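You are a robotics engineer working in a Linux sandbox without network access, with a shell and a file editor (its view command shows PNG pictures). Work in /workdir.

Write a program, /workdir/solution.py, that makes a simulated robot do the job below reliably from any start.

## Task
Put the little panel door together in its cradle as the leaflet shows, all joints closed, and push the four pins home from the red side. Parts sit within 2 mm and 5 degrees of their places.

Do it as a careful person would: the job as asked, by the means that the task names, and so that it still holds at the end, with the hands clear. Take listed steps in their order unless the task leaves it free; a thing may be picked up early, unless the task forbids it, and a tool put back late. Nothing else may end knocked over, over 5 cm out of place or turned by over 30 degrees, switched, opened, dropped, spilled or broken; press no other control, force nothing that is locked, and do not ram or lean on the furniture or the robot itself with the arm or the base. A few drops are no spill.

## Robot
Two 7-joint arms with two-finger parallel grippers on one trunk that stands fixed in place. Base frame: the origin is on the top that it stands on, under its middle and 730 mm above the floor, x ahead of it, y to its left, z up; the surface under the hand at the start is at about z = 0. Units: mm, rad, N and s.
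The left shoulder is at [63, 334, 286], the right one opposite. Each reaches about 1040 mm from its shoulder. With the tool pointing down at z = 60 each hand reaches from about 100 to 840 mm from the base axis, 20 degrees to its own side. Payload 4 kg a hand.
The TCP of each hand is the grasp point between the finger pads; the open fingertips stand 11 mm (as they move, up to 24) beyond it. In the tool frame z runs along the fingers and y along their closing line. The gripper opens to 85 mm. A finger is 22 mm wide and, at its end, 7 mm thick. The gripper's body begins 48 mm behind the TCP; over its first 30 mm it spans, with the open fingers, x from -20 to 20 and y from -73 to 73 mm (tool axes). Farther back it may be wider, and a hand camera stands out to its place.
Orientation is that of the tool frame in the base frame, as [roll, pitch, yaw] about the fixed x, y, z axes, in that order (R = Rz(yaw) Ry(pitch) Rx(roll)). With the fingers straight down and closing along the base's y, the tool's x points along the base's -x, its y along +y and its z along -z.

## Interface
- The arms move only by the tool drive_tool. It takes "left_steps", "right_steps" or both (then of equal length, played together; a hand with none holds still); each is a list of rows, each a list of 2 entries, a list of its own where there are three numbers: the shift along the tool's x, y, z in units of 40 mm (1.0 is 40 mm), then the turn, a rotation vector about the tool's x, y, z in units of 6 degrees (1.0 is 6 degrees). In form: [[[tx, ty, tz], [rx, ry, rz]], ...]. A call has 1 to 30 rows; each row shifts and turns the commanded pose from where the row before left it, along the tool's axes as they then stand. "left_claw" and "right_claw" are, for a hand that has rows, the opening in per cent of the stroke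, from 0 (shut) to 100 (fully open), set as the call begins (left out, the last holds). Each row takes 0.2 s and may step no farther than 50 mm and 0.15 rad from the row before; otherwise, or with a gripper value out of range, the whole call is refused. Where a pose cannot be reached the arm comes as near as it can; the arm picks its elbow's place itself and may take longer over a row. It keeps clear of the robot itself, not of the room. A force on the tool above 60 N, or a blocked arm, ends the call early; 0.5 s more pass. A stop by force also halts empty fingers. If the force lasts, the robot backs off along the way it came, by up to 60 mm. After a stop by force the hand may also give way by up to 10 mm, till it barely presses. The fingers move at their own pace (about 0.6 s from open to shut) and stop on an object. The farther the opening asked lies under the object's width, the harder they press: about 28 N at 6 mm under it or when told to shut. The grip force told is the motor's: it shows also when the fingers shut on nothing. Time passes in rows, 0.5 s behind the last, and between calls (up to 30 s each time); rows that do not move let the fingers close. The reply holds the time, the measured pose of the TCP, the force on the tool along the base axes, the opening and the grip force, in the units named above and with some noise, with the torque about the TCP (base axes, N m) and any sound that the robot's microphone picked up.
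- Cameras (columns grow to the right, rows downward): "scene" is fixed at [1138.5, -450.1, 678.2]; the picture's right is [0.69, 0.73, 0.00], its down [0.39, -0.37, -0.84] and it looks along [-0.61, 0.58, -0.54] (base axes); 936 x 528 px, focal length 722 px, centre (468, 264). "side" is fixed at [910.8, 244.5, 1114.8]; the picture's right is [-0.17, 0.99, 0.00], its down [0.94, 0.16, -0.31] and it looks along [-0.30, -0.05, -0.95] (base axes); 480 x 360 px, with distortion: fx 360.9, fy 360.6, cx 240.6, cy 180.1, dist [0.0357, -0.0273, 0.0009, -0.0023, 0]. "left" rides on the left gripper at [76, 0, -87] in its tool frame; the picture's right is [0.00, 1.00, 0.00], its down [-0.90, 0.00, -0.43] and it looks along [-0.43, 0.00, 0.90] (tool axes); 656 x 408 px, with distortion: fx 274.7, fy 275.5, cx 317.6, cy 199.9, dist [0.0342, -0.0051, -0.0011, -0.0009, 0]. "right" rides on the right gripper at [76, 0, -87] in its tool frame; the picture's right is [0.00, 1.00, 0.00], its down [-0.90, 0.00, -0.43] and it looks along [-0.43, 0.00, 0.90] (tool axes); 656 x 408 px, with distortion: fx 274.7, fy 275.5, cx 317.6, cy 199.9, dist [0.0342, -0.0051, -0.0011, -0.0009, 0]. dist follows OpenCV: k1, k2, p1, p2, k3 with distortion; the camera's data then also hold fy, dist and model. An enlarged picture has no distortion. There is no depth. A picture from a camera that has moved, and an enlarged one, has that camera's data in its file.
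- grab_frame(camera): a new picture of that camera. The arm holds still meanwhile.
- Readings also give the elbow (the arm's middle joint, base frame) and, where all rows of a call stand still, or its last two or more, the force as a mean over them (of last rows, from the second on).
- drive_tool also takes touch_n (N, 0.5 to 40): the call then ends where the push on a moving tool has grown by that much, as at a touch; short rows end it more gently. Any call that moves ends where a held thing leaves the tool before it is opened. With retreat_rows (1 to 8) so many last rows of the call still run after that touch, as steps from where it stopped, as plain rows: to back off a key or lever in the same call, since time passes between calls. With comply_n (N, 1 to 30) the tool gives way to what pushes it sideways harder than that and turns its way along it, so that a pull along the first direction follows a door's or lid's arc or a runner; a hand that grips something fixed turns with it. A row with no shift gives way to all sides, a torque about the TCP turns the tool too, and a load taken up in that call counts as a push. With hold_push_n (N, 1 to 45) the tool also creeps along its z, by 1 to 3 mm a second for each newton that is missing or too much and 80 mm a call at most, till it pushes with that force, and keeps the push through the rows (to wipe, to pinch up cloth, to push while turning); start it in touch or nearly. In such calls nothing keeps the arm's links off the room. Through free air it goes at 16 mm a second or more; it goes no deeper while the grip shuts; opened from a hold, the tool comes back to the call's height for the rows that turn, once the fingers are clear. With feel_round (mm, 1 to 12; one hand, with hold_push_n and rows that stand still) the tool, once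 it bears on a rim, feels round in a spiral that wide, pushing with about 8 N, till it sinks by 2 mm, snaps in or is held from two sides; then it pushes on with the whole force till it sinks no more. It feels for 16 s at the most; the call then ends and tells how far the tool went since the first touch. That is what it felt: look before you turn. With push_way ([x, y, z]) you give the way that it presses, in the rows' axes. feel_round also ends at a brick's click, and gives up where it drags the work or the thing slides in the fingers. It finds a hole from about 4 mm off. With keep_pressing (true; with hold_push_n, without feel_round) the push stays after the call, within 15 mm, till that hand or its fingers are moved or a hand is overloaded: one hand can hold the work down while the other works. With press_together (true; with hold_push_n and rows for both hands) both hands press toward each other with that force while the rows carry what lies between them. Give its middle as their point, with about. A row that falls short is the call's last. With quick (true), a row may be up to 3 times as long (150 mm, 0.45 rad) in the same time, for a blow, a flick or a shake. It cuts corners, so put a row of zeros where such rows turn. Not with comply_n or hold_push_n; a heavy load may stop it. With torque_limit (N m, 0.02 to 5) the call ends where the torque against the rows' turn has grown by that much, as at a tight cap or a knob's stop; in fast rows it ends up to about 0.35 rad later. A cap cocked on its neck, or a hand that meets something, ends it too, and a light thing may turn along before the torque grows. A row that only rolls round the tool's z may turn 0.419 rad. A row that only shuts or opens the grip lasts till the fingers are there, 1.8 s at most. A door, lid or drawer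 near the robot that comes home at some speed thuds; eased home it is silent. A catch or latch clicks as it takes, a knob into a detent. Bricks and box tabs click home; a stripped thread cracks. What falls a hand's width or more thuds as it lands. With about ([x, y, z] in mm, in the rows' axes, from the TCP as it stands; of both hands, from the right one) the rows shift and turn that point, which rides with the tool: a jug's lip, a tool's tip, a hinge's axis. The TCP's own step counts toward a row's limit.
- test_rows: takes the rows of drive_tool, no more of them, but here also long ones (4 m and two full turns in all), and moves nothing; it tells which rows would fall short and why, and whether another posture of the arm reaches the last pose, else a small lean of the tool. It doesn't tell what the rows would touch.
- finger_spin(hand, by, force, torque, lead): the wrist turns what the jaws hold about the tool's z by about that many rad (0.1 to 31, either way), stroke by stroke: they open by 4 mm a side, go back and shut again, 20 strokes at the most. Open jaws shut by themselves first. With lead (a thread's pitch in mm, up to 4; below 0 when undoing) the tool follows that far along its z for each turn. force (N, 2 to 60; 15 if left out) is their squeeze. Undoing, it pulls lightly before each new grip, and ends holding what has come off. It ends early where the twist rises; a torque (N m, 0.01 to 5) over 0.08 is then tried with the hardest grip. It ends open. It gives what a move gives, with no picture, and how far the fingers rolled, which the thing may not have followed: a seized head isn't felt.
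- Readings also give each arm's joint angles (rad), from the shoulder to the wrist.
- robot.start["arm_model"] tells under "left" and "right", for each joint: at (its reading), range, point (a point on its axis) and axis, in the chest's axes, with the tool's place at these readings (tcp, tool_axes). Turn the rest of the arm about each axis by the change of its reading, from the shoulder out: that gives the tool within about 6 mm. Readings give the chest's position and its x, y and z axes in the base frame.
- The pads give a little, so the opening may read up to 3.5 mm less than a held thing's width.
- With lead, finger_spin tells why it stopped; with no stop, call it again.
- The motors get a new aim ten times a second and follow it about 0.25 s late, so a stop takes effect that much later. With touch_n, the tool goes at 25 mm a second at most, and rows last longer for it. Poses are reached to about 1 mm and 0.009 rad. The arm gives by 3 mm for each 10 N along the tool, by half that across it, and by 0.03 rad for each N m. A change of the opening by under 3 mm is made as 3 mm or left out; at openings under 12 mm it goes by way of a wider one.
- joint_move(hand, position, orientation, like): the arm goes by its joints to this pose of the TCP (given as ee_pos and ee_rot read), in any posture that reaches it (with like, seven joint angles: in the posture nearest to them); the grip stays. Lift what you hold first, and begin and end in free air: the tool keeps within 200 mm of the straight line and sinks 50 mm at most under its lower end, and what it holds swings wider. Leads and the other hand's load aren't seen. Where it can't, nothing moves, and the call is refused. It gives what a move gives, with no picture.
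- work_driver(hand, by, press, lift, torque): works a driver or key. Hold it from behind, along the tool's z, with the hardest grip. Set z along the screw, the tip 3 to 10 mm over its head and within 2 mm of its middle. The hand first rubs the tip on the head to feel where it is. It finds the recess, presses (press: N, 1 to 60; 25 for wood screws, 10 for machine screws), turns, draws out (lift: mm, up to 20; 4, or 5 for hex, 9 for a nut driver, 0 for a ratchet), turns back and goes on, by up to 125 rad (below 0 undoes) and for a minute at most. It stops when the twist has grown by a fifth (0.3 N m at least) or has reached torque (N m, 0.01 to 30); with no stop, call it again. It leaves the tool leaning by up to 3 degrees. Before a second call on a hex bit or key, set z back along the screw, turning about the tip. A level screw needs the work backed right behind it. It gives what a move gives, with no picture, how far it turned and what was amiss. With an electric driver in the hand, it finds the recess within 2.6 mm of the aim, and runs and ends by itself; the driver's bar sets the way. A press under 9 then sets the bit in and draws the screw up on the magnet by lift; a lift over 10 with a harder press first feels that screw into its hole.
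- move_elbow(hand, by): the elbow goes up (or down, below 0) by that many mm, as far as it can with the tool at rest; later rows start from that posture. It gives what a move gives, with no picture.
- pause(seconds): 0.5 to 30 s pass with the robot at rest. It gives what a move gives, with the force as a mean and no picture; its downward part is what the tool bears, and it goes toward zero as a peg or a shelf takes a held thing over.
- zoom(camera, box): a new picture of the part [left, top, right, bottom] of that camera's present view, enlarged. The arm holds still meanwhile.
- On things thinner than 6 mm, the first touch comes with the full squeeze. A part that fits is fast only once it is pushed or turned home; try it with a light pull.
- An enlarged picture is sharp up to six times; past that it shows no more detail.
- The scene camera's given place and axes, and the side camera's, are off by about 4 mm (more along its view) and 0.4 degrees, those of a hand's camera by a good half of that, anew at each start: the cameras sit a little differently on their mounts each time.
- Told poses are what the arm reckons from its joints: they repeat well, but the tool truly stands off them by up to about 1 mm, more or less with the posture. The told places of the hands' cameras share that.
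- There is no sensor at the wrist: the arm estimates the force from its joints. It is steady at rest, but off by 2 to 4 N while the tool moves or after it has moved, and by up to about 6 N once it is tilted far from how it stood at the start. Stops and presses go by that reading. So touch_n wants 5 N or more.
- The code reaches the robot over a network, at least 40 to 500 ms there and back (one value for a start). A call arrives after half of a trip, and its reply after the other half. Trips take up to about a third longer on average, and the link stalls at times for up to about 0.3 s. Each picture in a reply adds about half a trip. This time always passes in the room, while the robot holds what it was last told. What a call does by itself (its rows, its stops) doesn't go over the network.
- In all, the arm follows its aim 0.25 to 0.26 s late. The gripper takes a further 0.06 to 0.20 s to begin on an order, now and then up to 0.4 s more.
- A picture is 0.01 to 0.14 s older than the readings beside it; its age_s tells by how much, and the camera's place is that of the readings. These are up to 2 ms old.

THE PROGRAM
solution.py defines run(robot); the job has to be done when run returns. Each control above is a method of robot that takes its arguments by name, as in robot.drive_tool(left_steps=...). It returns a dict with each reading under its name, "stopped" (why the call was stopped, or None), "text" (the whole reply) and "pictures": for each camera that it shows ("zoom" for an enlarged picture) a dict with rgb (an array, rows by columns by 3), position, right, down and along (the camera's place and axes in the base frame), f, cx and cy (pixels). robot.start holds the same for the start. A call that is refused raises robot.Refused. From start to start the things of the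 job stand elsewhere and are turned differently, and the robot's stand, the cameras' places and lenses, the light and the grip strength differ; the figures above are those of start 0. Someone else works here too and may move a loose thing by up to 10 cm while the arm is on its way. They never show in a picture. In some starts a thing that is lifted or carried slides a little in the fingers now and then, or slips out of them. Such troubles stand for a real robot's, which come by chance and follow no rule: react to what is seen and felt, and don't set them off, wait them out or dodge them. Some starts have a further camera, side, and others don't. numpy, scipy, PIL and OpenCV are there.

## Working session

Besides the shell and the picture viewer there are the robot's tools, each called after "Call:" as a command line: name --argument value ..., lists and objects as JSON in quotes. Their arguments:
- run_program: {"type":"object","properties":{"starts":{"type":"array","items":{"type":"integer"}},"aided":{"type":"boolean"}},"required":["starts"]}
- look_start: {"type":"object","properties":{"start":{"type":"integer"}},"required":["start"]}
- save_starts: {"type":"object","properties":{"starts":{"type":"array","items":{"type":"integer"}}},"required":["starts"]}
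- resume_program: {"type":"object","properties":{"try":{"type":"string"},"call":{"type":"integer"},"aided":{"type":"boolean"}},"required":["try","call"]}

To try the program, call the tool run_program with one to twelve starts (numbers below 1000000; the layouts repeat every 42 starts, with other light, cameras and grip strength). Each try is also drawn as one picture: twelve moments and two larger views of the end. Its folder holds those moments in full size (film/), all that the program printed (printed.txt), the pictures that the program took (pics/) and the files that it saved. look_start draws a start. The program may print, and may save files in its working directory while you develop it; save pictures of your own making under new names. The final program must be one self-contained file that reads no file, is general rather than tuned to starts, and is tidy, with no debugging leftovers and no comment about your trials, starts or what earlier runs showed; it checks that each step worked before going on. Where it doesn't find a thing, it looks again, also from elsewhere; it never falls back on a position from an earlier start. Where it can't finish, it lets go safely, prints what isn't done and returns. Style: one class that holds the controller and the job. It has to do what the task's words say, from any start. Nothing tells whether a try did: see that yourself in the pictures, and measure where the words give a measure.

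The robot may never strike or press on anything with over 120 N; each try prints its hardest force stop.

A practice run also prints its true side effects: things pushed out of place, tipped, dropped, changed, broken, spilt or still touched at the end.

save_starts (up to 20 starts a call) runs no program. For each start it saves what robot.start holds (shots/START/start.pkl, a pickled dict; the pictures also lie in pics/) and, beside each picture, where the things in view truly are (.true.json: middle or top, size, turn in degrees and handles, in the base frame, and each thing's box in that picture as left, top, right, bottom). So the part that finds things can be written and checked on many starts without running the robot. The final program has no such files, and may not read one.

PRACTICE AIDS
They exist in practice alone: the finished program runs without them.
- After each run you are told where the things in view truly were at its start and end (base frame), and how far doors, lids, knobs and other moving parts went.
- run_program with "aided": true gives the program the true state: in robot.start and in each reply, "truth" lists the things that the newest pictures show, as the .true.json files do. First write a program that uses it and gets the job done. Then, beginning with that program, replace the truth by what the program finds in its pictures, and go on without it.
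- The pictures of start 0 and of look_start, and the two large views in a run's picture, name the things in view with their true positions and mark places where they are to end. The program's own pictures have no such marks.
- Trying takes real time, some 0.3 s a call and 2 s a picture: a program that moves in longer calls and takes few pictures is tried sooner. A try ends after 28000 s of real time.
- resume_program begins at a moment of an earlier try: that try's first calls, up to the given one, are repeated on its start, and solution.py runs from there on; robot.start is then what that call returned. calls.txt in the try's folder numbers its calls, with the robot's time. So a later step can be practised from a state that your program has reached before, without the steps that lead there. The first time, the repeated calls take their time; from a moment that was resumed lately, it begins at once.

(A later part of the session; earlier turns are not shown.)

```bash
cd /workdir && ls dev && wc -l dev/[a-z]_*.py && cat dev/lg.sh dev/sm.sh build.sh
```

```text
a_geom.py
b_shapes.py
base.py
c_vision.py
d_find.py
d_grasp.py
e_motion.py
f_survey.py
found_rail_0.pkl
found_rail_1.pkl
found_rail_11.pkl
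found_rail_12.pkl
found_rail_14.pkl
found_rail_16.pkl
found_rail_19.pkl
found_rail_2.pkl
found_rail_22.pkl
found_rail_3.pkl
found_rail_6.pkl
found_rail_7.pkl
found_rail_8.pkl
found_rail_9.pkl
found_stile_0.pkl
found_stile_1.pkl
found_stile_11.pkl
found_stile_12.pkl
found_stile_14.pkl
found_stile_16.pkl
found_stile_19.pkl
found_stile_2.pkl
found_stile_22.pkl
found_stile_3.pkl
found_stile_6.pkl
found_stile_7.pkl
found_stile_8.pkl
found_stile_9.pkl
g_plan.py
h_job.py
k.py
ld.py
lg.sh
m.py
m1.pkl
m1.py
m2.py
m3.py
m4.py
old_g_job.py
p1.py
sheet.py
sm.sh
t1.py
tri.py
v1.py
v2.py
v3.py
v4.py
v5.py
v6.py
v7.py
y_debug.py
z_collect.py
z_run.py
   168 dev/a_geom.py
   285 dev/b_shapes.py
   242 dev/c_vision.py
   367 dev/d_find.py
    78 dev/d_grasp.py
   216 dev/e_motion.py
   161 dev/f_survey.py
   164 dev/g_plan.py
   353 dev/h_job.py
    78 dev/y_debug.py
    48 dev/z_collect.py
     4 dev/z_run.py
  2164 total
#!/bin/bash
d=$(ls -d /workdir/runs/*_start$1 | tail -1); echo $d; cut -c1-${3:-220} $d/log.txt | grep -Ev "${2:-^XXX}"
#!/bin/bash
# summary of a batch: sm.sh RUNNUMBER
for d in /workdir/runs/$1_start*; do echo "== $(basename $d) $(tail -1 $d/printed.txt | cut -c1-150)"; grep -E "${2:-FAILED|SLIPPED|RETRY|TRUTH-OFF|STOPPED|gone|search|door found|END}" $d/log.txt | cut -c1-${3:-230} | head -${4:-14}; done
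#!/bin/bash
cd /workdir/dev && cat a_geom.py b_shapes.py c_vision.py d_find.py d_grasp.py e_motion.py f_survey.py g_plan.py h_job.py y_debug.py ${1:-z_run.py} > ../solution.py && cd .. && python3 -c "
import time; t=time.time(); import solution; print('import %.1fs'%(time.time()-t), {k:len(v.G) for k,v in solution.GRASPS.items()})"
```

```bash
cd /workdir && cat dev/h_job.py
```

```text
    # ------------------------------------------------------------ measuring a part

    def overview(self, centre, radius):
        """A view from the scene camera, enlarged round the ball that is given."""
        robot = [placed(self.tool(hand), hand_boxes(self.opening(hand))) for hand in HANDS]
        robot += [link_boxes(self.arms[hand], self.joints(hand)) for hand in HANDS]
        picture = self.zoom("scene", camera_pose(self.lens["scene"]), centre, radius)
        return view_of(picture, self.mount_fix["scene"], np.concatenate(robot))

    def register(self, view, parts):
        """Corrects the scene camera's pose by these parts in its view; tells whether they show well enough."""
        seen, screens = [thing(part.kind, part.T) for part in parts], self.screens(*parts)
        for shift, angle in ((2, 0.15),) if self.registered else ((9, 0.4), (3, 0.4)):
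            fit(seen, [view], screens, freedom(shift, angle))
        share, amount = edge_support(seen, [view], screens)
        log("  scene", step_to(parts[0].T, seen[0].T), share, amount)
        view.T = parts[0].T @ inverse(seen[0].T) @ view.T
        if share < 0.55 or amount < 60:
            return False
        self.mount_fix["scene"], self.registered = inverse(view.told) @ view.T, True
        return True

    def sight(self, hand, part, place, freedoms):
        """Measures the door, and a part at or near its place in it; returns the views, or None if the door is not there."""
        door = [self.cradle, *self.placed_parts()]
        middle, radius = part.T[:3, 3], part.shape.radius + 45
        views = [self.shoot(hand, middle, radius)]
        dbg = self.cradle.T
        share = refit(door, views, self.screens(*door), [freedom((s, s, 0.7), (0.1, 0.1, s / 5)) for s in (1.5, 7)], 0.6)
        log("  door", step_to(dbg, self.cradle.T), edge_support(door, views, self.screens(*door)))
        if share < DOUBTFUL:
            picture("own", views[0], self.things)
            return None
        far = self.overview((middle + self.stop_at(place).T[:3, 3]) / 2, radius + 50)
        views += [far] * self.register(far, door)
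        if door[1:]:
            fit(door[1:], views, self.screens(*door[1:]),
                freedom((0.4, 0.3, 0.15), (0.4, 0.05, 0.1), self.cradle.T[:3, :3]), search=False)
        dbg = part.T
        keep("sight", (views, part.kind, part.T, [(t.kind, t.T) for t in self.things if t is not part], self.tool(hand), freedoms))
        part.share = refit([part], views, self.screens(part), freedoms)
        log("  part", step_to(dbg, part.T), [edge_support([part], [v], self.screens(part)) for v in views])
        picture("own", views[0], self.things), picture("far", far, self.things)
        if self.held[hand]:
            self.held[hand].in_tool = inverse(self.tool(hand)) @ part.T
        return views

    def slides(self, hand, *sizes):
        """Freedoms of a part between the hand's pads, each by so many mm and degrees."""
        return [freedom((size, 0.4, size), (0.4, size, 0.4), self.tool(hand)[:3, :3]) for size in sizes]

    def nearest_as(self, part, T):
        """The pose that stands for T by the part's symmetry and is nearest to the part's own."""
        if part.kind == "pin":
            return pose(turn(np.cross(part.T[:3, 2], T[:3, 2])) @ part.T[:3, :3], T[:3, 3])
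        return min((T @ same for same in part.shape.same), key=lambda option: apart(option, part.T)[1])

    def misfit(self, part, place, short=0.0):
        """How far the part's ends lie, at the most, from where they belong that far short of its place."""
        stop = self.stop_at(place)
        T = self.nearest_as(part, shifted(stop.T, short * unit(stop.out)))
        size = np.abs(part.shape.corners).max(0)
        ends = np.array([-1, 1])[:, None] * size * (size == size.max())
        off = apply(part.T, ends) - apply(T, ends)
        along = off @ unit(stop.out)
        return max(np.abs(along).max(), 0.4 * np.linalg.norm(off - along[:, None] * unit(stop.out), axis=1).max())

    # ------------------------------------------------------------ taking and leaving

    def settle(self, hand, T):
        """Takes out what the joints' friction has left of a move to T."""
        for _ in range(3):
            distance, angle = apart(self.tool(hand), T)
            if distance > 0.35 or angle > 0.003:
                self.move(hand, between(self.tool(hand), T, 0.8 if distance < 1.5 else 1), 10)

    def advance(self, hand, T, pace, force):
        """Goes toward T at pace mm a row till the push has grown by force, and eases off; returns the distance left."""
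        distance, angle = apart(self.tool(hand), T)
        rows = int(np.ceil(max(distance / pace, angle / 0.05, 1)))
        finished = self.drive(hand, between(self.tool(hand), T, np.arange(1, rows + 1) / rows), touch_n=force)
        left = apart(self.tool(hand), T)[0]
        log("    advance", finished, left, self.force(hand), self.opening(hand))
        if finished and left > 2:
            self.drive(hand, between(T, self.tool(hand), [0.3, 0.6, 0.9]), start=T)
        return left

    def roomy_opening(self, hand, part, T, width):
        """The widest opening at which the hand can come to T or leave it."""
        fixed, way = self.obstacles(hand, [part], False), T @ pose(p=-np.arange(0, 70, 15)[:, None] * Z)
        openings = width + np.arange(7, 24, 2)
        gaps = np.array([clearance(placed(way, hand_boxes(opening)), fixed).min() for opening in openings])
        return openings[gaps >= min(gaps[0] - 0.3, 3)].max()

    def holding(self, hand):
        return bool(self.held[hand]) and abs(self.opening(hand) - self.held[hand].width) < 3.5

    def release(self, hand):
        """Opens the hand and draws it back along its axis."""
        hold, self.held[hand] = self.held[hand], None
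        self.set_opening(hand, self.roomy_opening(hand, hold.part, self.tool(hand), max(hold.width, self.opening(hand))))
        self.move(hand, self.tool(hand) @ pose(p=-BACK * Z), 20)

    def look_again(self, hand, part):
        """Measures the part from the open hand behind it; tells whether it still lies about where it did."""
        views, screens = [self.shoot(hand, part.T[:3, 3], part.shape.radius + 25)], self.screens(part)
        dbg = part.T
        keep("hover", (views, part.kind, part.T, screens))
        angle = min(1 / DEG / part.shape.radius, 3)
        share = refit([part], views, screens, [freedom((s, s, 0.7), (angle, angle, s * angle)) for s in (2, 5)], 0.65)
        log("hover", part.kind, step_to(dbg, part.T), share, edge_support([part], views, screens)[1], colour_support(part, views, screens))
        picture("hover", views[0], self.things)
        if share > (0.35 if self.doubted else 0.58):
            return True
        self.doubted = True
        self.forget(part)
        return False

    def take(self, leg):
        """Grasps the part and lifts it clear; tells whether it is in the hand."""
        hand, part, giver = leg.hand, leg.part, other_hand(leg.hand)
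        if not leg.take.aloft:
            self.use(hand)
        if not self.travel(hand, leg.take.tool @ pose(p=-BACK * Z), leg.take.q):
            return False
        self.set_opening(hand, leg.width + 45)
        if not self.look_again(hand, part):
            return False
        seen = part.T
        T = seen @ inverse(self.nearest_as(part, leg.take.T)) @ leg.take.tool
        self.set_opening(hand, self.roomy_opening(hand, part, T, leg.width))
        self.move(hand, T @ pose(p=-45 * Z), 20)
        self.settle(hand, T @ pose(p=-45 * Z))
        if self.advance(hand, T, 4, 10) < 4:
            self.set_opening(hand, 0)
        log("closed", step_to(T, self.tool(hand)), self.opening(hand), self.force(hand))
        in_tool = inverse(self.tool(hand)) @ seen
        in_tool[1, 3] = (inverse(T) @ seen)[1, 3]
        self.held[hand] = Record(part=part, in_tool=in_tool, width=leg.width)
        if not self.holding(hand):
            self.release(hand)
            return False
        if leg.take.aloft:
            self.release(giver)
            self.park(giver)
        part.out, self.doubted = None, False
        self.move(hand, shifted(self.tool(hand), leg.take.out), 12)
        return self.holding(hand)

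    def tool_for(self, hand, T):
        """The tool's pose that holds its part at T."""
        return self.nearest_as(self.held[hand].part, T) @ inverse(self.held[hand].in_tool)

    def set_down(self, leg):
        """Lays the part on a board, feeling for it."""
        hand, part = leg.hand, leg.part
        refit([part], [self.shoot(hand, part.T[:3, 3], part.shape.radius + 25)], self.screens(part), self.slides(hand, 3, 10))
        self.held[hand].in_tool = inverse(self.tool(hand)) @ part.T
        T = self.tool_for(hand, leg.put.T)
        self.move(hand, shifted(T, leg.put.out - 15 * Z))
        if self.advance(hand, shifted(T, 6 * Z), 4, 8) < 3:
            self.advance(hand, shifted(T, -4 * Z), 1, 6)
        if not self.holding(hand):
            return False
        self.release(hand)
        part.T = shifted(self.nearest_as(part, leg.put.T), (part.T - leg.put.T)[:3, 3] * (1, 1, 0))
        return True

    # ------------------------------------------------------------ fitting

    def line_up(self, hand, place, short, offset=0 * X):
        """The tool's pose that holds its part that far short of the place."""
        stop = self.stop_at(place)
        return self.tool_for(hand, shifted(stop.T, short * unit(stop.out) + self.cradle.T[:3, :3] @ offset))

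    def check_hold(self, hand, place):
        """Measures the door and the part in the hand; tells whether the part can go in as it is held."""
        part = self.held[hand].part
        views = self.sight(hand, part, place, self.slides(hand, 4, 12))
        if not views:
            self.find_door(hand)
            return False
        if family(part.kind) == "rail":
            best, lead = identify(part, views, self.screens(part))
            log("  identity", best.kind, apart(best.T, part.T)[1], lead)
            if lead > 1.2 and (best.kind != part.kind or part.kind == "end rail" and apart(best.T, part.T)[1] > 1):
                vars(part).update(vars(best))
                self.held[hand].in_tool = inverse(self.tool(hand)) @ part.T
                return False
        room = clearance(placed(self.line_up(hand, place, 0), hand_boxes(self.opening(hand) + 5)),
                         self.obstacles(hand, passing=False))
        log("  room", room)
        return part.share > 0.35 and room > -2.5

    def push_home(self, hand, place, offset):
        """One try at pushing the held part into its place; tells whether it is there."""
        part = self.held[hand].part
        self.settle(hand, self.line_up(hand, place, place.depth + 4, offset))
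        for short, pace, checked in ((place.depth - 10, 1.2, place.yields), (6, 4, False), (-place.beyond, 1, True)):
            left = self.advance(hand, self.line_up(hand, place, short, offset * (short > 6)), pace, place.force)
            if not self.holding(hand) or left > 3 and short > 6:
                return False
            if checked:
                seen = self.sight(hand, part, place, self.slides(hand, 1.5, 5))
                log("  misfit", short, self.misfit(part, place, max(short, 0)))
                if not seen or self.misfit(part, place, max(short, 0)) > (4 if short > 0 else 2.2):
                    return False
        return True

    def face_place(self, hand, place):
        """Takes the camera to where it sees the place from the red side; tells whether it could."""
        toward = self.cradle.T[:3, :3] @ (0.6 * np.sign(place.T[0, 3]), -0.45 if place.kind == "pin" else -1, 1)
        return self.face(hand, self.stop_at(place).T[:3, 3], 200 + SHAPES[place.kind].radius, toward)

    def seated(self, hand, place, part):
        """Checks with the empty hand that the part sits home in the place; else it counts as loose or lost."""
        place.part = part
        for second_look in (False, True):
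            part.T, part.share = self.stop_at(place).T, 0.0
            if second_look and not self.face_place(hand, place):
                break
            if not self.sight(hand, part, place, [loose(part, 1.5, 1), loose(part, 6, 4)]):
                self.find_door(hand)
            log("RESULT", place.name, part.share, self.misfit(part, place), truths(self))
            if part.share > DOUBTFUL and self.misfit(part, place) < 1.6:
                part.T = self.stop_at(place).T
                return True
        part.out, place.part = self.stop_at(place).out, None
        if part.share < DOUBTFUL:
            self.forget(part)
        return False

    def insert(self, leg):
        """Lines the part up with its place and pushes it home, feeling to either side where it does not go in."""
        hand, part, place = leg.hand, leg.part, leg.put.place
        if not self.check_hold(hand, place):
            return False
        for aside in (0, 0, 1.1, -1.1, 2.2, -2.2):
            self.advance(hand, self.line_up(hand, place, place.depth + 4), 5, 10)
            if not (self.holding(hand) and self.sight(hand, part, place, self.slides(hand, 1.2, 5))):
                break
            if self.push_home(hand, place, aside * np.cross(place.out, X)):
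                self.release(hand)
                return self.seated(hand, place, part)
            log("RETRY", place.name)
            spy(self, place.name)
            if not self.holding(hand):
                break
            self.withdraw(hand, place, 10)
        if self.holding(hand):
            self.withdraw(hand, place, HOVER)
        return False

    def withdraw(self, hand, place, clear):
        """Draws the held part straight out till it is that far clear of its way in."""
        stop = self.stop_at(place)
        out = unit(stop.out)
        way = place.depth + clear - (self.held[hand].part.T - stop.T)[:3, 3] @ out
        self.move(hand, shifted(self.tool(hand), max(way, 0) * out), 5)

    # ------------------------------------------------------------ the job

    def carry_out(self, leg):
        """Does one leg; tells whether it went as planned."""
        hand, put = leg.hand, leg.put
        if not (self.held[hand] or self.take(leg)):
            return False
        if not (self.travel(hand, shifted(put.tool, put.out), put.q) and self.holding(hand)):
            return False
        return put.aloft or (self.insert(leg) if put.place else self.set_down(leg))

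    def recover(self, leg):
        """After a leg that went wrong: finds the part again if it has moved or slipped out of the hand."""
        part, place = leg.part, leg.put.place
        for hand in HANDS:
            if self.held[hand] and not self.holding(hand):
                log("SLIPPED", part.kind, part.T[:3, 3], self.opening(hand), self.reading["text"][-300:])
                self.release(hand)
                if place and self.misfit(part, place) < place.depth + HOVER + 10:
                    self.seated(hand, place, part)
                else:
                    self.forget(part)
        if among(part, self.things):
            self.failed[leg.hand] += [leg.put.tool if self.held[leg.hand] else leg.take.tool]
        else:
            self.search(part.T[:3, 3], [family(part.kind)])

    def fill(self, step):
        """Fills the places of one step."""
        tries = 6 + 4 * len(step)
        while places := [place for place in step if not place.part]:
            if (tries := tries - 1) < 0:
                raise Stuck("the " + places[0].name + " does not go in")
            legs = self.plan(places) or self.make_room(places)
            log("PLAN", places[0].name, [(l.hand, l.put.place and l.put.place.name, np.array(l.terms), l.width, l.take.tool[:3, 2], l.put.tool[:3, 2]) for l in legs], self.least_room, self.reading["time"])
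            failed = next((leg for leg in legs if not self.carry_out(leg)), None)
            if failed:
                log("FAILED", failed.part.kind)
                self.recover(failed)
            checkpoint(self, places[0].name)

    def make_room(self, places):
        """Where no plan is open: puts down what is held, finds what is missing, or moves a part to a freer spot."""
        for hand in HANDS:
            if self.held[hand]:
                return self.plan_aside(self.held[hand].part, [self.present_hold(hand)])
        name = family(places[0].kind)
        if self.search(self.boards[name in ("rail", "panel")].T[:3, 3], [name]):
            return []
        for part in sorted(self.loose_parts(), key=lambda part: family(part.kind) != name):
            legs = self.plan_aside(part, [self.access(hand, part, self.stop_of(part)) for hand in HANDS])
            if legs and part.kind != "panel":
                return legs
        raise Stuck("there is no way to get the " + places[0].name + " to its place")

    def check_pins(self):
        """Looks at each pin once more; tells whether all sit home."""
        hand, places = self.nearer_hand(self.cradle.T[:3, 3]), self.steps[-2] + self.steps[-1]
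        self.use(hand)
        return all([self.seated(hand, place, place.part) for place in places if self.face_place(hand, place)])

    def assemble(self):
        for _ in range(3):
            for step in self.steps:
                self.fill(step)
            if self.check_pins():
                return
        raise Stuck("the pins do not stay home")

    def finish(self):
        """Puts down what the hands still hold and takes them clear."""
        for hand in HANDS:
            if self.holding(hand):
                for leg in self.plan_aside(self.held[hand].part, [self.present_hold(hand)]):
                    self.carry_out(leg)
            if self.held[hand]:
                self.advance(hand, shifted(self.tool(hand), -self.tool(hand)[2, 3] * Z), 5, 6)
                self.release(hand)
        for hand in HANDS:
            self.park(hand)

    def run(self):
        try:
            if not self.things:
                self.survey()
                checkpoint(self, "survey")
            self.assemble()
            print("The door is assembled and pinned.")
        except (Stuck, self.robot.Refused) as trouble:
            print(f"Stopped: {trouble}. Not done:",
                  ", ".join(place.name for step in self.steps for place in step if not place.part))
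        self.finish()
```

```bash
cd /workdir && cat dev/e_motion.py dev/d_grasp.py
```

```text
# ---------------------------------------------------------------- the controller and the job

BACK = 100.0    # how far behind a grasp the open hand starts and ends
HOVER = 30.0    # how far short of its way in a carried part arrives
ROOMS = 0.8, -1.5    # the least room round the hand that a plan may leave, and as a last resort
LYING, UPRIGHT, TALLEST = 45.0, 175.0, 265.0    # how high things may stand that have not been found


def other_hand(hand):
    return HANDS[hand == "left"]


class Stuck(Exception):
    """The job cannot go on."""


class DoorJob:
    SWIVELS = np.array([0, 0.25, -0.25, 0.5, -0.5, 0.8, -0.8])

    def __init__(self, robot):
        self.robot = robot
        self.reading = start = robot.start
        chest = pose(np.array(start["chest axes"]).T, start["chest position"])
        self.arms = {hand: arm_from_model(start["arm_model"][hand], chest) for hand in HANDS}
        self.lens = start["pictures"]
        self.mount = {hand: inverse(self.tool(hand)) @ camera_pose(self.lens[hand]) for hand in HANDS}
        self.mount_fix, self.registered = {camera: pose() for camera in self.lens}, False
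        self.held = {hand: None for hand in HANDS}
        self.things, self.cradle, self.boards = [], None, ()
        self.steps, self.doubted = job_steps(), False
        self.failed, self.least_room = {hand: [] for hand in HANDS}, ROOMS[0]
        self.unknown_height, self.beyond = TALLEST, NO_BOXES

    # ------------------------------------------------------------ readings

    def tool(self, hand):
        return pose(Rotation.from_euler("xyz", self.reading[hand + "_ee_rot"]).as_matrix(),
                    self.reading[hand + "_ee_pos"])

    def joints(self, hand):
        return np.array(self.reading[hand + "_joint angles"])

    def opening(self, hand):
        return float(np.clip(self.reading[hand + "_opening"], 0, 85))

    def force(self, hand):
        return np.array(self.reading[hand + "_ft_force"])

    def note(self, reading):
        """Takes in a reply and moves what the hands hold along with them."""
        self.reading = reading
        for hand, hold in self.held.items():
            if hold:
                hold.part.T = trued(self.tool(hand) @ hold.in_tool)
        return reading

    # ------------------------------------------------------------ moving

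    def drive(self, hand, poses, opening=None, start=None, **options):
        """Drives through the poses, one row each; tells whether all rows ran."""
        poses = [self.tool(hand) if start is None else start, *poses]
        steps = [inverse(A) @ B for A, B in zip(poses, poses[1:])]
        rows = [[list(step[:3, 3] / 40), list(turn_of(step[:3, :3]) / (6 * DEG))] for step in steps]
        if opening is not None:
            options[hand + "_claw"] = float(np.clip(opening / 0.85, 0, 100))
        for first in range(0, len(rows), 30):
            if self.note(self.robot.drive_tool(**{hand + "_steps": rows[first:first + 30]}, **options))["stopped"]:
                return False
        return True

    def move(self, hand, T, speed=30.0, **options):
        """Moves straight to T, easing in and out, by at most speed mm a row."""
        start = self.tool(hand)
        distance, angle = apart(start, T)
        rows = int(np.ceil(1.4 * max(distance / speed, angle / (speed * 0.004), 0.5)))
        share = np.arange(1, rows + 1) / rows
        return self.drive(hand, between(start, T, share - np.sin(2 * np.pi * share) * 0.06), **options)

    def set_opening(self, hand, opening):
        self.drive(hand, [self.tool(hand)], opening)

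    def obstacles(self, hand, leave_out=(), passing=True):
        """The boxes that this hand has to keep clear of."""
        other = other_hand(hand)
        skip = [*leave_out, *([self.held[hand].part] if self.held[hand] else [])]
        boxes = [ROOM, self.beyond, self.screens(*skip)]
        if passing:
            boxes += [[box(3000, 3000, (0, self.unknown_height))], grown(placed(self.tool(other), self.load_boxes(other)), 4),
                      grown(link_boxes(self.arms[other], self.joints(other)), 15)]
        return np.concatenate(boxes)

    def load_boxes(self, hand):
        """The hand with what it holds, in the tool's frame."""
        hold = self.held[hand]
        return np.concatenate([hand_boxes(self.opening(hand))]
                              + ([placed(hold.in_tool, hold.part.shape.boxes)] if hold else []))

    def reach(self, hand, stations, fixed, near=None):
        """For runs of tool poses (n, stations, 4, 4), the best posture at the first and its cost."""
        arm = self.arms[hand]
        q, room = postures(arm, stations[:, :, None], self.SWIVELS)
        room = np.where(np.abs(q - q[:, :1]).max((1, 3)) < 1.3, room.min(1), -1)
        cost = np.where(room > 0.1, 6 * np.maximum(0.4 - room, 0) + 0.8 * self.SWIVELS ** 2, np.inf)
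        if near is not None:
            cost += 0.25 * np.abs(q[:, 0] - near).max(-1)
        i, j = np.nonzero(np.isfinite(cost))
        if len(i):
            gap = clearance(link_boxes(arm, q[i, :, j]), fixed, 40).min(-1)
            cost[i, j] += np.where(gap > 5, (40 - gap) / 40, np.inf)
        best = cost.argmin(1)
        each = np.arange(len(best))
        return q[each, 0, best], cost[each, best]

    def route(self, hand, goal):
        """Postures to pass on a free way to the goal posture, or None."""
        arm, fixed, load = self.arms[hand], self.obstacles(hand), self.load_boxes(hand)

        def gaps(q):
            return np.minimum(clearance(placed(forward(arm, q)[0], load), fixed),
                              clearance(link_boxes(arm, q), fixed))

        def free(a, b):
            q = np.linspace(a, b, 3 + int(np.abs(b - a) @ (45, 45, 35, 35, 25, 25, 8)))
            gap, T = gaps(q), forward(arm, q)[0]
            way = np.r_[0, np.cumsum(np.linalg.norm(np.diff(apply(T, 100 * np.eye(3)), axis=0), axis=-1).max(-1))]
            wanted = np.minimum(gap[0] + 0.05 * way, gap[-1] + 0.05 * (way[-1] - way)) - 2
            return (gap >= np.minimum(wanted, 18)).all()

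        def raised(q):
            T = forward(arm, q)[0]
            options = [track(arm, q, shifted(T, rise * Z)) for rise in (70, 160)]
            options += [q - (0, lift, 0, 0, 0, 0, 0) for lift in (0.25, 0.55)]
            options += [np.r_[q[0], 0.1, 0, 1.3, 0, 1.6, q[6]]]
            return [o for o in options if (np.abs(o - q)[:6] < 2.5).all() and (o > arm.limits[:, 0] + 0.05).all()
                    and (o < arm.limits[:, 1] - 0.05).all() and gaps(o) > 18]

        start = self.joints(hand)
        if free(start, goal):
            return [goal]
        firsts = [[]] + [[q] for q in raised(start) if free(start, q)]
        lasts = [[]] + [[q] for q in raised(goal) if free(q, goal)]
        ways = sorted(((a, b) for a, b in product(firsts, lasts) if a or b),
                      key=lambda w: (np.abs(np.diff([start, *w[0], *w[1], goal], axis=0)).max(1) + 0.3).sum())
        return next((a + b + [goal] for a, b in ways if free((a or [start])[0], (b or [goal])[0])), None)

    def swing(self, hand, goal):
        """Turns the joints to the goal posture, in legs that each keep near a straight line."""
        arm, start = self.arms[hand], self.joints(hand)
        T = forward(arm, np.linspace(start, goal, 15))[0]
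        way = T[:, :3, 3]
        if (np.linalg.norm(way - np.linspace(way[0], way[-1], 15), axis=1).max() < 130
                and way[:, 2].min() > way[[0, -1], 2].min() - 35):
            try:
                return not self.note(self.robot.joint_move(
                    hand=hand, position=list(way[-1]), like=list(goal),
                    orientation=list(Rotation.from_matrix(T[-1, :3, :3]).as_euler("xyz"))))["stopped"]
            except self.robot.Refused:
                log("refused", hand, start, goal, way[0], way[-1])
                if np.abs(goal - start).max() < 0.7:
                    rows = 2 + int(np.abs(goal - start) @ (30, 30, 25, 25, 15, 15, 12))
                    arrived = self.drive(hand, forward(arm, np.linspace(start, goal, rows)[1:])[0], start=T[0])
                    return arrived and apart(self.tool(hand), T[-1])[0] < 15
        return self.swing(hand, (start + goal) / 2) and self.swing(hand, goal)

    def travel(self, hand, T, q):
        """Brings the tool to T in about the posture q; tells whether it got there."""
        way = self.route(hand, track(self.arms[hand], q, T))
        return way is not None and all(self.swing(hand, goal) for goal in way)

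    def travel_to_any(self, hand, poses, penalty=0.0):
        """Travels to whichever of the poses is free and easiest to reach."""
        fixed = self.obstacles(hand)
        q, cost = self.reach(hand, poses[:, None], fixed, self.joints(hand))
        cost += penalty + np.where(clearance(placed(poses, self.load_boxes(hand)), fixed) > 20, 0, np.inf)
        return any(self.travel(hand, poses[i], q[i]) for i in np.argsort(cost)[:4] if np.isfinite(cost[i]))

    def park(self, hand):
        side = 1 if hand == "left" else -1
        poses = pose(pointing_down(np.arange(12) * 30 * DEG), (300, side * 640, 400))
        return self.tool(hand)[1, 3] * side > 600 and self.tool(hand)[2, 3] > 380 or self.travel_to_any(hand, poses)

    # ------------------------------------------------------------ looking

    def zoom(self, camera, T, centre, radius):
        """A picture from the camera, which stands at T, enlarged round the ball that is given."""
        lens, p = self.lens[camera], apply(inverse(T), centre)
        size, depth = np.array(lens["rgb"].shape[1::-1], float), max(p[2], 30)
        half = size / 2 * np.clip(2 * lens["f"] * radius / depth / size[1], 1 / 6, 1)
        middle = np.clip(lens["f"] * p[:2] / depth + (lens["cx"], lens["cy"]), half, size - half)
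        return self.robot.zoom(camera=camera, box=list(np.r_[middle - half, middle + half]))["pictures"]["zoom"]

    def shoot(self, hand, centre, radius):
        """A view from the hand's camera as it stands."""
        picture = self.zoom(hand, self.tool(hand) @ self.mount[hand], centre, radius)
        other = other_hand(hand)
        return view_of(picture, self.mount_fix[hand], np.concatenate(
            [placed(self.tool(hand), finger_boxes(self.opening(hand))), placed(self.tool(other), hand_boxes(self.opening(other)))]))

    def face(self, hand, centre, distance, toward):
        """Takes the camera to about that distance from centre, that way; tells whether it could."""
        poses, penalty = [], []
        for lean, scale in product((1, 0.6), (1, 0.85, 1.2)):
            way = unit(Z + lean * (unit(toward) - Z))
            eye = centre + way * distance * scale
            for pitch, side in ((12, 0), (0, 0), (25, 0), (12, 18), (12, -18)):
                yaw = np.arange(18) * 20 * DEG
                R = frame(-way, pointing_down(yaw)[..., 1]) @ turn((side * DEG, pitch * DEG, 0))
                poses.append(pose(R, eye - R @ self.mount[hand][:3, 3]))
                penalty.append(np.full(18, 3 * (1 - lean) + 3 * abs(scale - 1) + 0.02 * (abs(pitch - 12) + abs(side))))
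        return self.travel_to_any(hand, np.concatenate(poses), np.concatenate(penalty))

    def look(self, hand, centre, radius, distance, toward=Z):
        return self.shoot(hand, centre, radius) if self.face(hand, centre, distance, toward) else None



# ---------------------------------------------------------------- grasps and places

def grasps_on(closing, width, along, face, tips, enough, toll=0.0):
    """Grasps that close along an axis on a pair of faces, as rows of (pose, width, cost).

    face and tips give the faces' extent and the fingertips' places, along and across; enough is the
    area of pad on the face that makes a full grip.
    """
    axes = np.array([along, np.cross(closing, along)])
    pad = np.array(list(product(np.arange(0.5, 38), np.arange(-10.5, 11))))
    low, high = np.array([span(face[0]), span(face[1])]).T
    for angle, tip in product(np.arange(24) * 15 * DEG, product(*tips)):
        c, s = np.cos(angle), np.sin(angle)
        touch = tip - pad @ np.array([(c, s), (-s, c)])
        touch = touch[((touch > low) & (touch < high)).all(1)]
        if len(touch) > 0.4 * enough:
            way = (c, s) @ axes
            cost = toll + 4 * max(1 - len(touch) / enough, 0) + abs(touch[:, 0].mean() - (low + high)[0] / 2) / 40
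            for sign in (1, -1):
                yield pose(frame(way, sign * closing), tip @ axes - fingertip(width) * way), width, cost


def grasp_table(kind, *sets):
    """The grasps that leave the palm clear of the part, without those that its symmetry repeats."""
    form, rows, seen = SHAPES[kind], [], set()
    for G, width, cost in (row for rows_of_set in sets for row in rows_of_set):
        key = min(tuple(np.round(S @ G + 1e-3, 1).ravel() + 0.0) for S in form.same[::len(form.same) // 12 * 6 or 1])
        if key not in seen:
            seen.add(key)
            rows.append((G, width, cost))
    G, width, cost = map(np.array, zip(*rows))
    free = clearance(placed(G, HAND_BODY), form.boxes) > 3
    return Record(G=G[free], width=width[free], cost=cost[free])


def rail_grasps(kind):
    places = (-45, -30, -15, 0, 15, 30, 45)
    return grasp_table(kind, grasps_on(X, 36, Z, (RAIL_BODY, 9), (places, (-6, -3, 0, 3, 6)), 270),
                       grasps_on(Y, 18, Z, (RAIL_BODY, 18), (places, (-12, -5, 5, 12)), 400))


GRASPS = {
    "stile": grasp_table("stile", grasps_on(Y, 18, X, (135, 18), ((-60, -25, 0, 25, 60), (-8, -2, 2, 5, 8, -5)), 400),
                         grasps_on(Z, 36, X, (135, 9), ((-60, 0, 60), (-6, -2, 2, 6)), 300)),
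    "end rail": rail_grasps("end rail"), "centre rail": rail_grasps("centre rail"),
    "panel": grasp_table("panel", grasps_on(Y, 13.8, X, (24.6, 43.6), ((-10, 0, 10), (-28, -18, 0, 18, 28)), 480)),
    "pin": grasp_table("pin", grasps_on(Y, 15, Z, ((PIN_NECK, PIN_END), 1),
                                        ((2, 6, 10, 14, 18), (-10, -5, -3, -1, 1, 3, 5, 10)), 40),
                       grasps_on(Z, 52, X, (2, 2), ((-5, 0, 5), (-5, 0, 5)), 16, toll=6))}


RESTS_ON = {"stile": (Z, -Z, Y), "end rail": (Y, X, -X), "centre rail": (Y, X), "panel": (), "pin": (Y,)}


def slot(name, kind, p, R=None, out=Z, depth=24.0, force=12.0, beyond=7.0, yields=False):
    """A part's place in the cradle's frame.

    It is entered from depth mm away toward out, and pushed for up to beyond mm past home or up to that
    force. Where something yields to a miss, the force does not tell of one.
    """
    return Record(name=name, kind=kind, T=pose(R, p), out=out, depth=depth, force=force, beyond=beyond,
                  yields=yields, part=None)


def job_steps():
    """The leaflet's steps, each with the places that it fills."""
    sides = ((-1, "first"), (1, "second"))
    return [[slot("bottom stile", "stile", (0, 0, 58))],
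            [slot("centre rail", "centre rail", (0, 0, 135))]
            + [slot(f"{name} end rail", "end rail", (s * MORTISE_PITCH, 0, 135), turn(np.pi * (s > 0) * Z))
               for s, name in sides],
            [slot(f"{name} panel", "panel", (s * MORTISE_PITCH / 2, 0, 134.8), depth=126) for s, name in sides],
            [slot("top stile", "stile", (0, 0, 212), turn(np.pi * X), yields=True)],
            *([slot(f"{name} {level} pin", "pin", (s * MORTISE_PITCH, -9 + PIN_NECK, z), frame(-Y, Z), -Y,
                    force=7, beyond=beyond, yields=True) for s, name in sides]
              for level, z, beyond in (("lower", 64, 2.5), ("upper", 206, 3.5)))]
```

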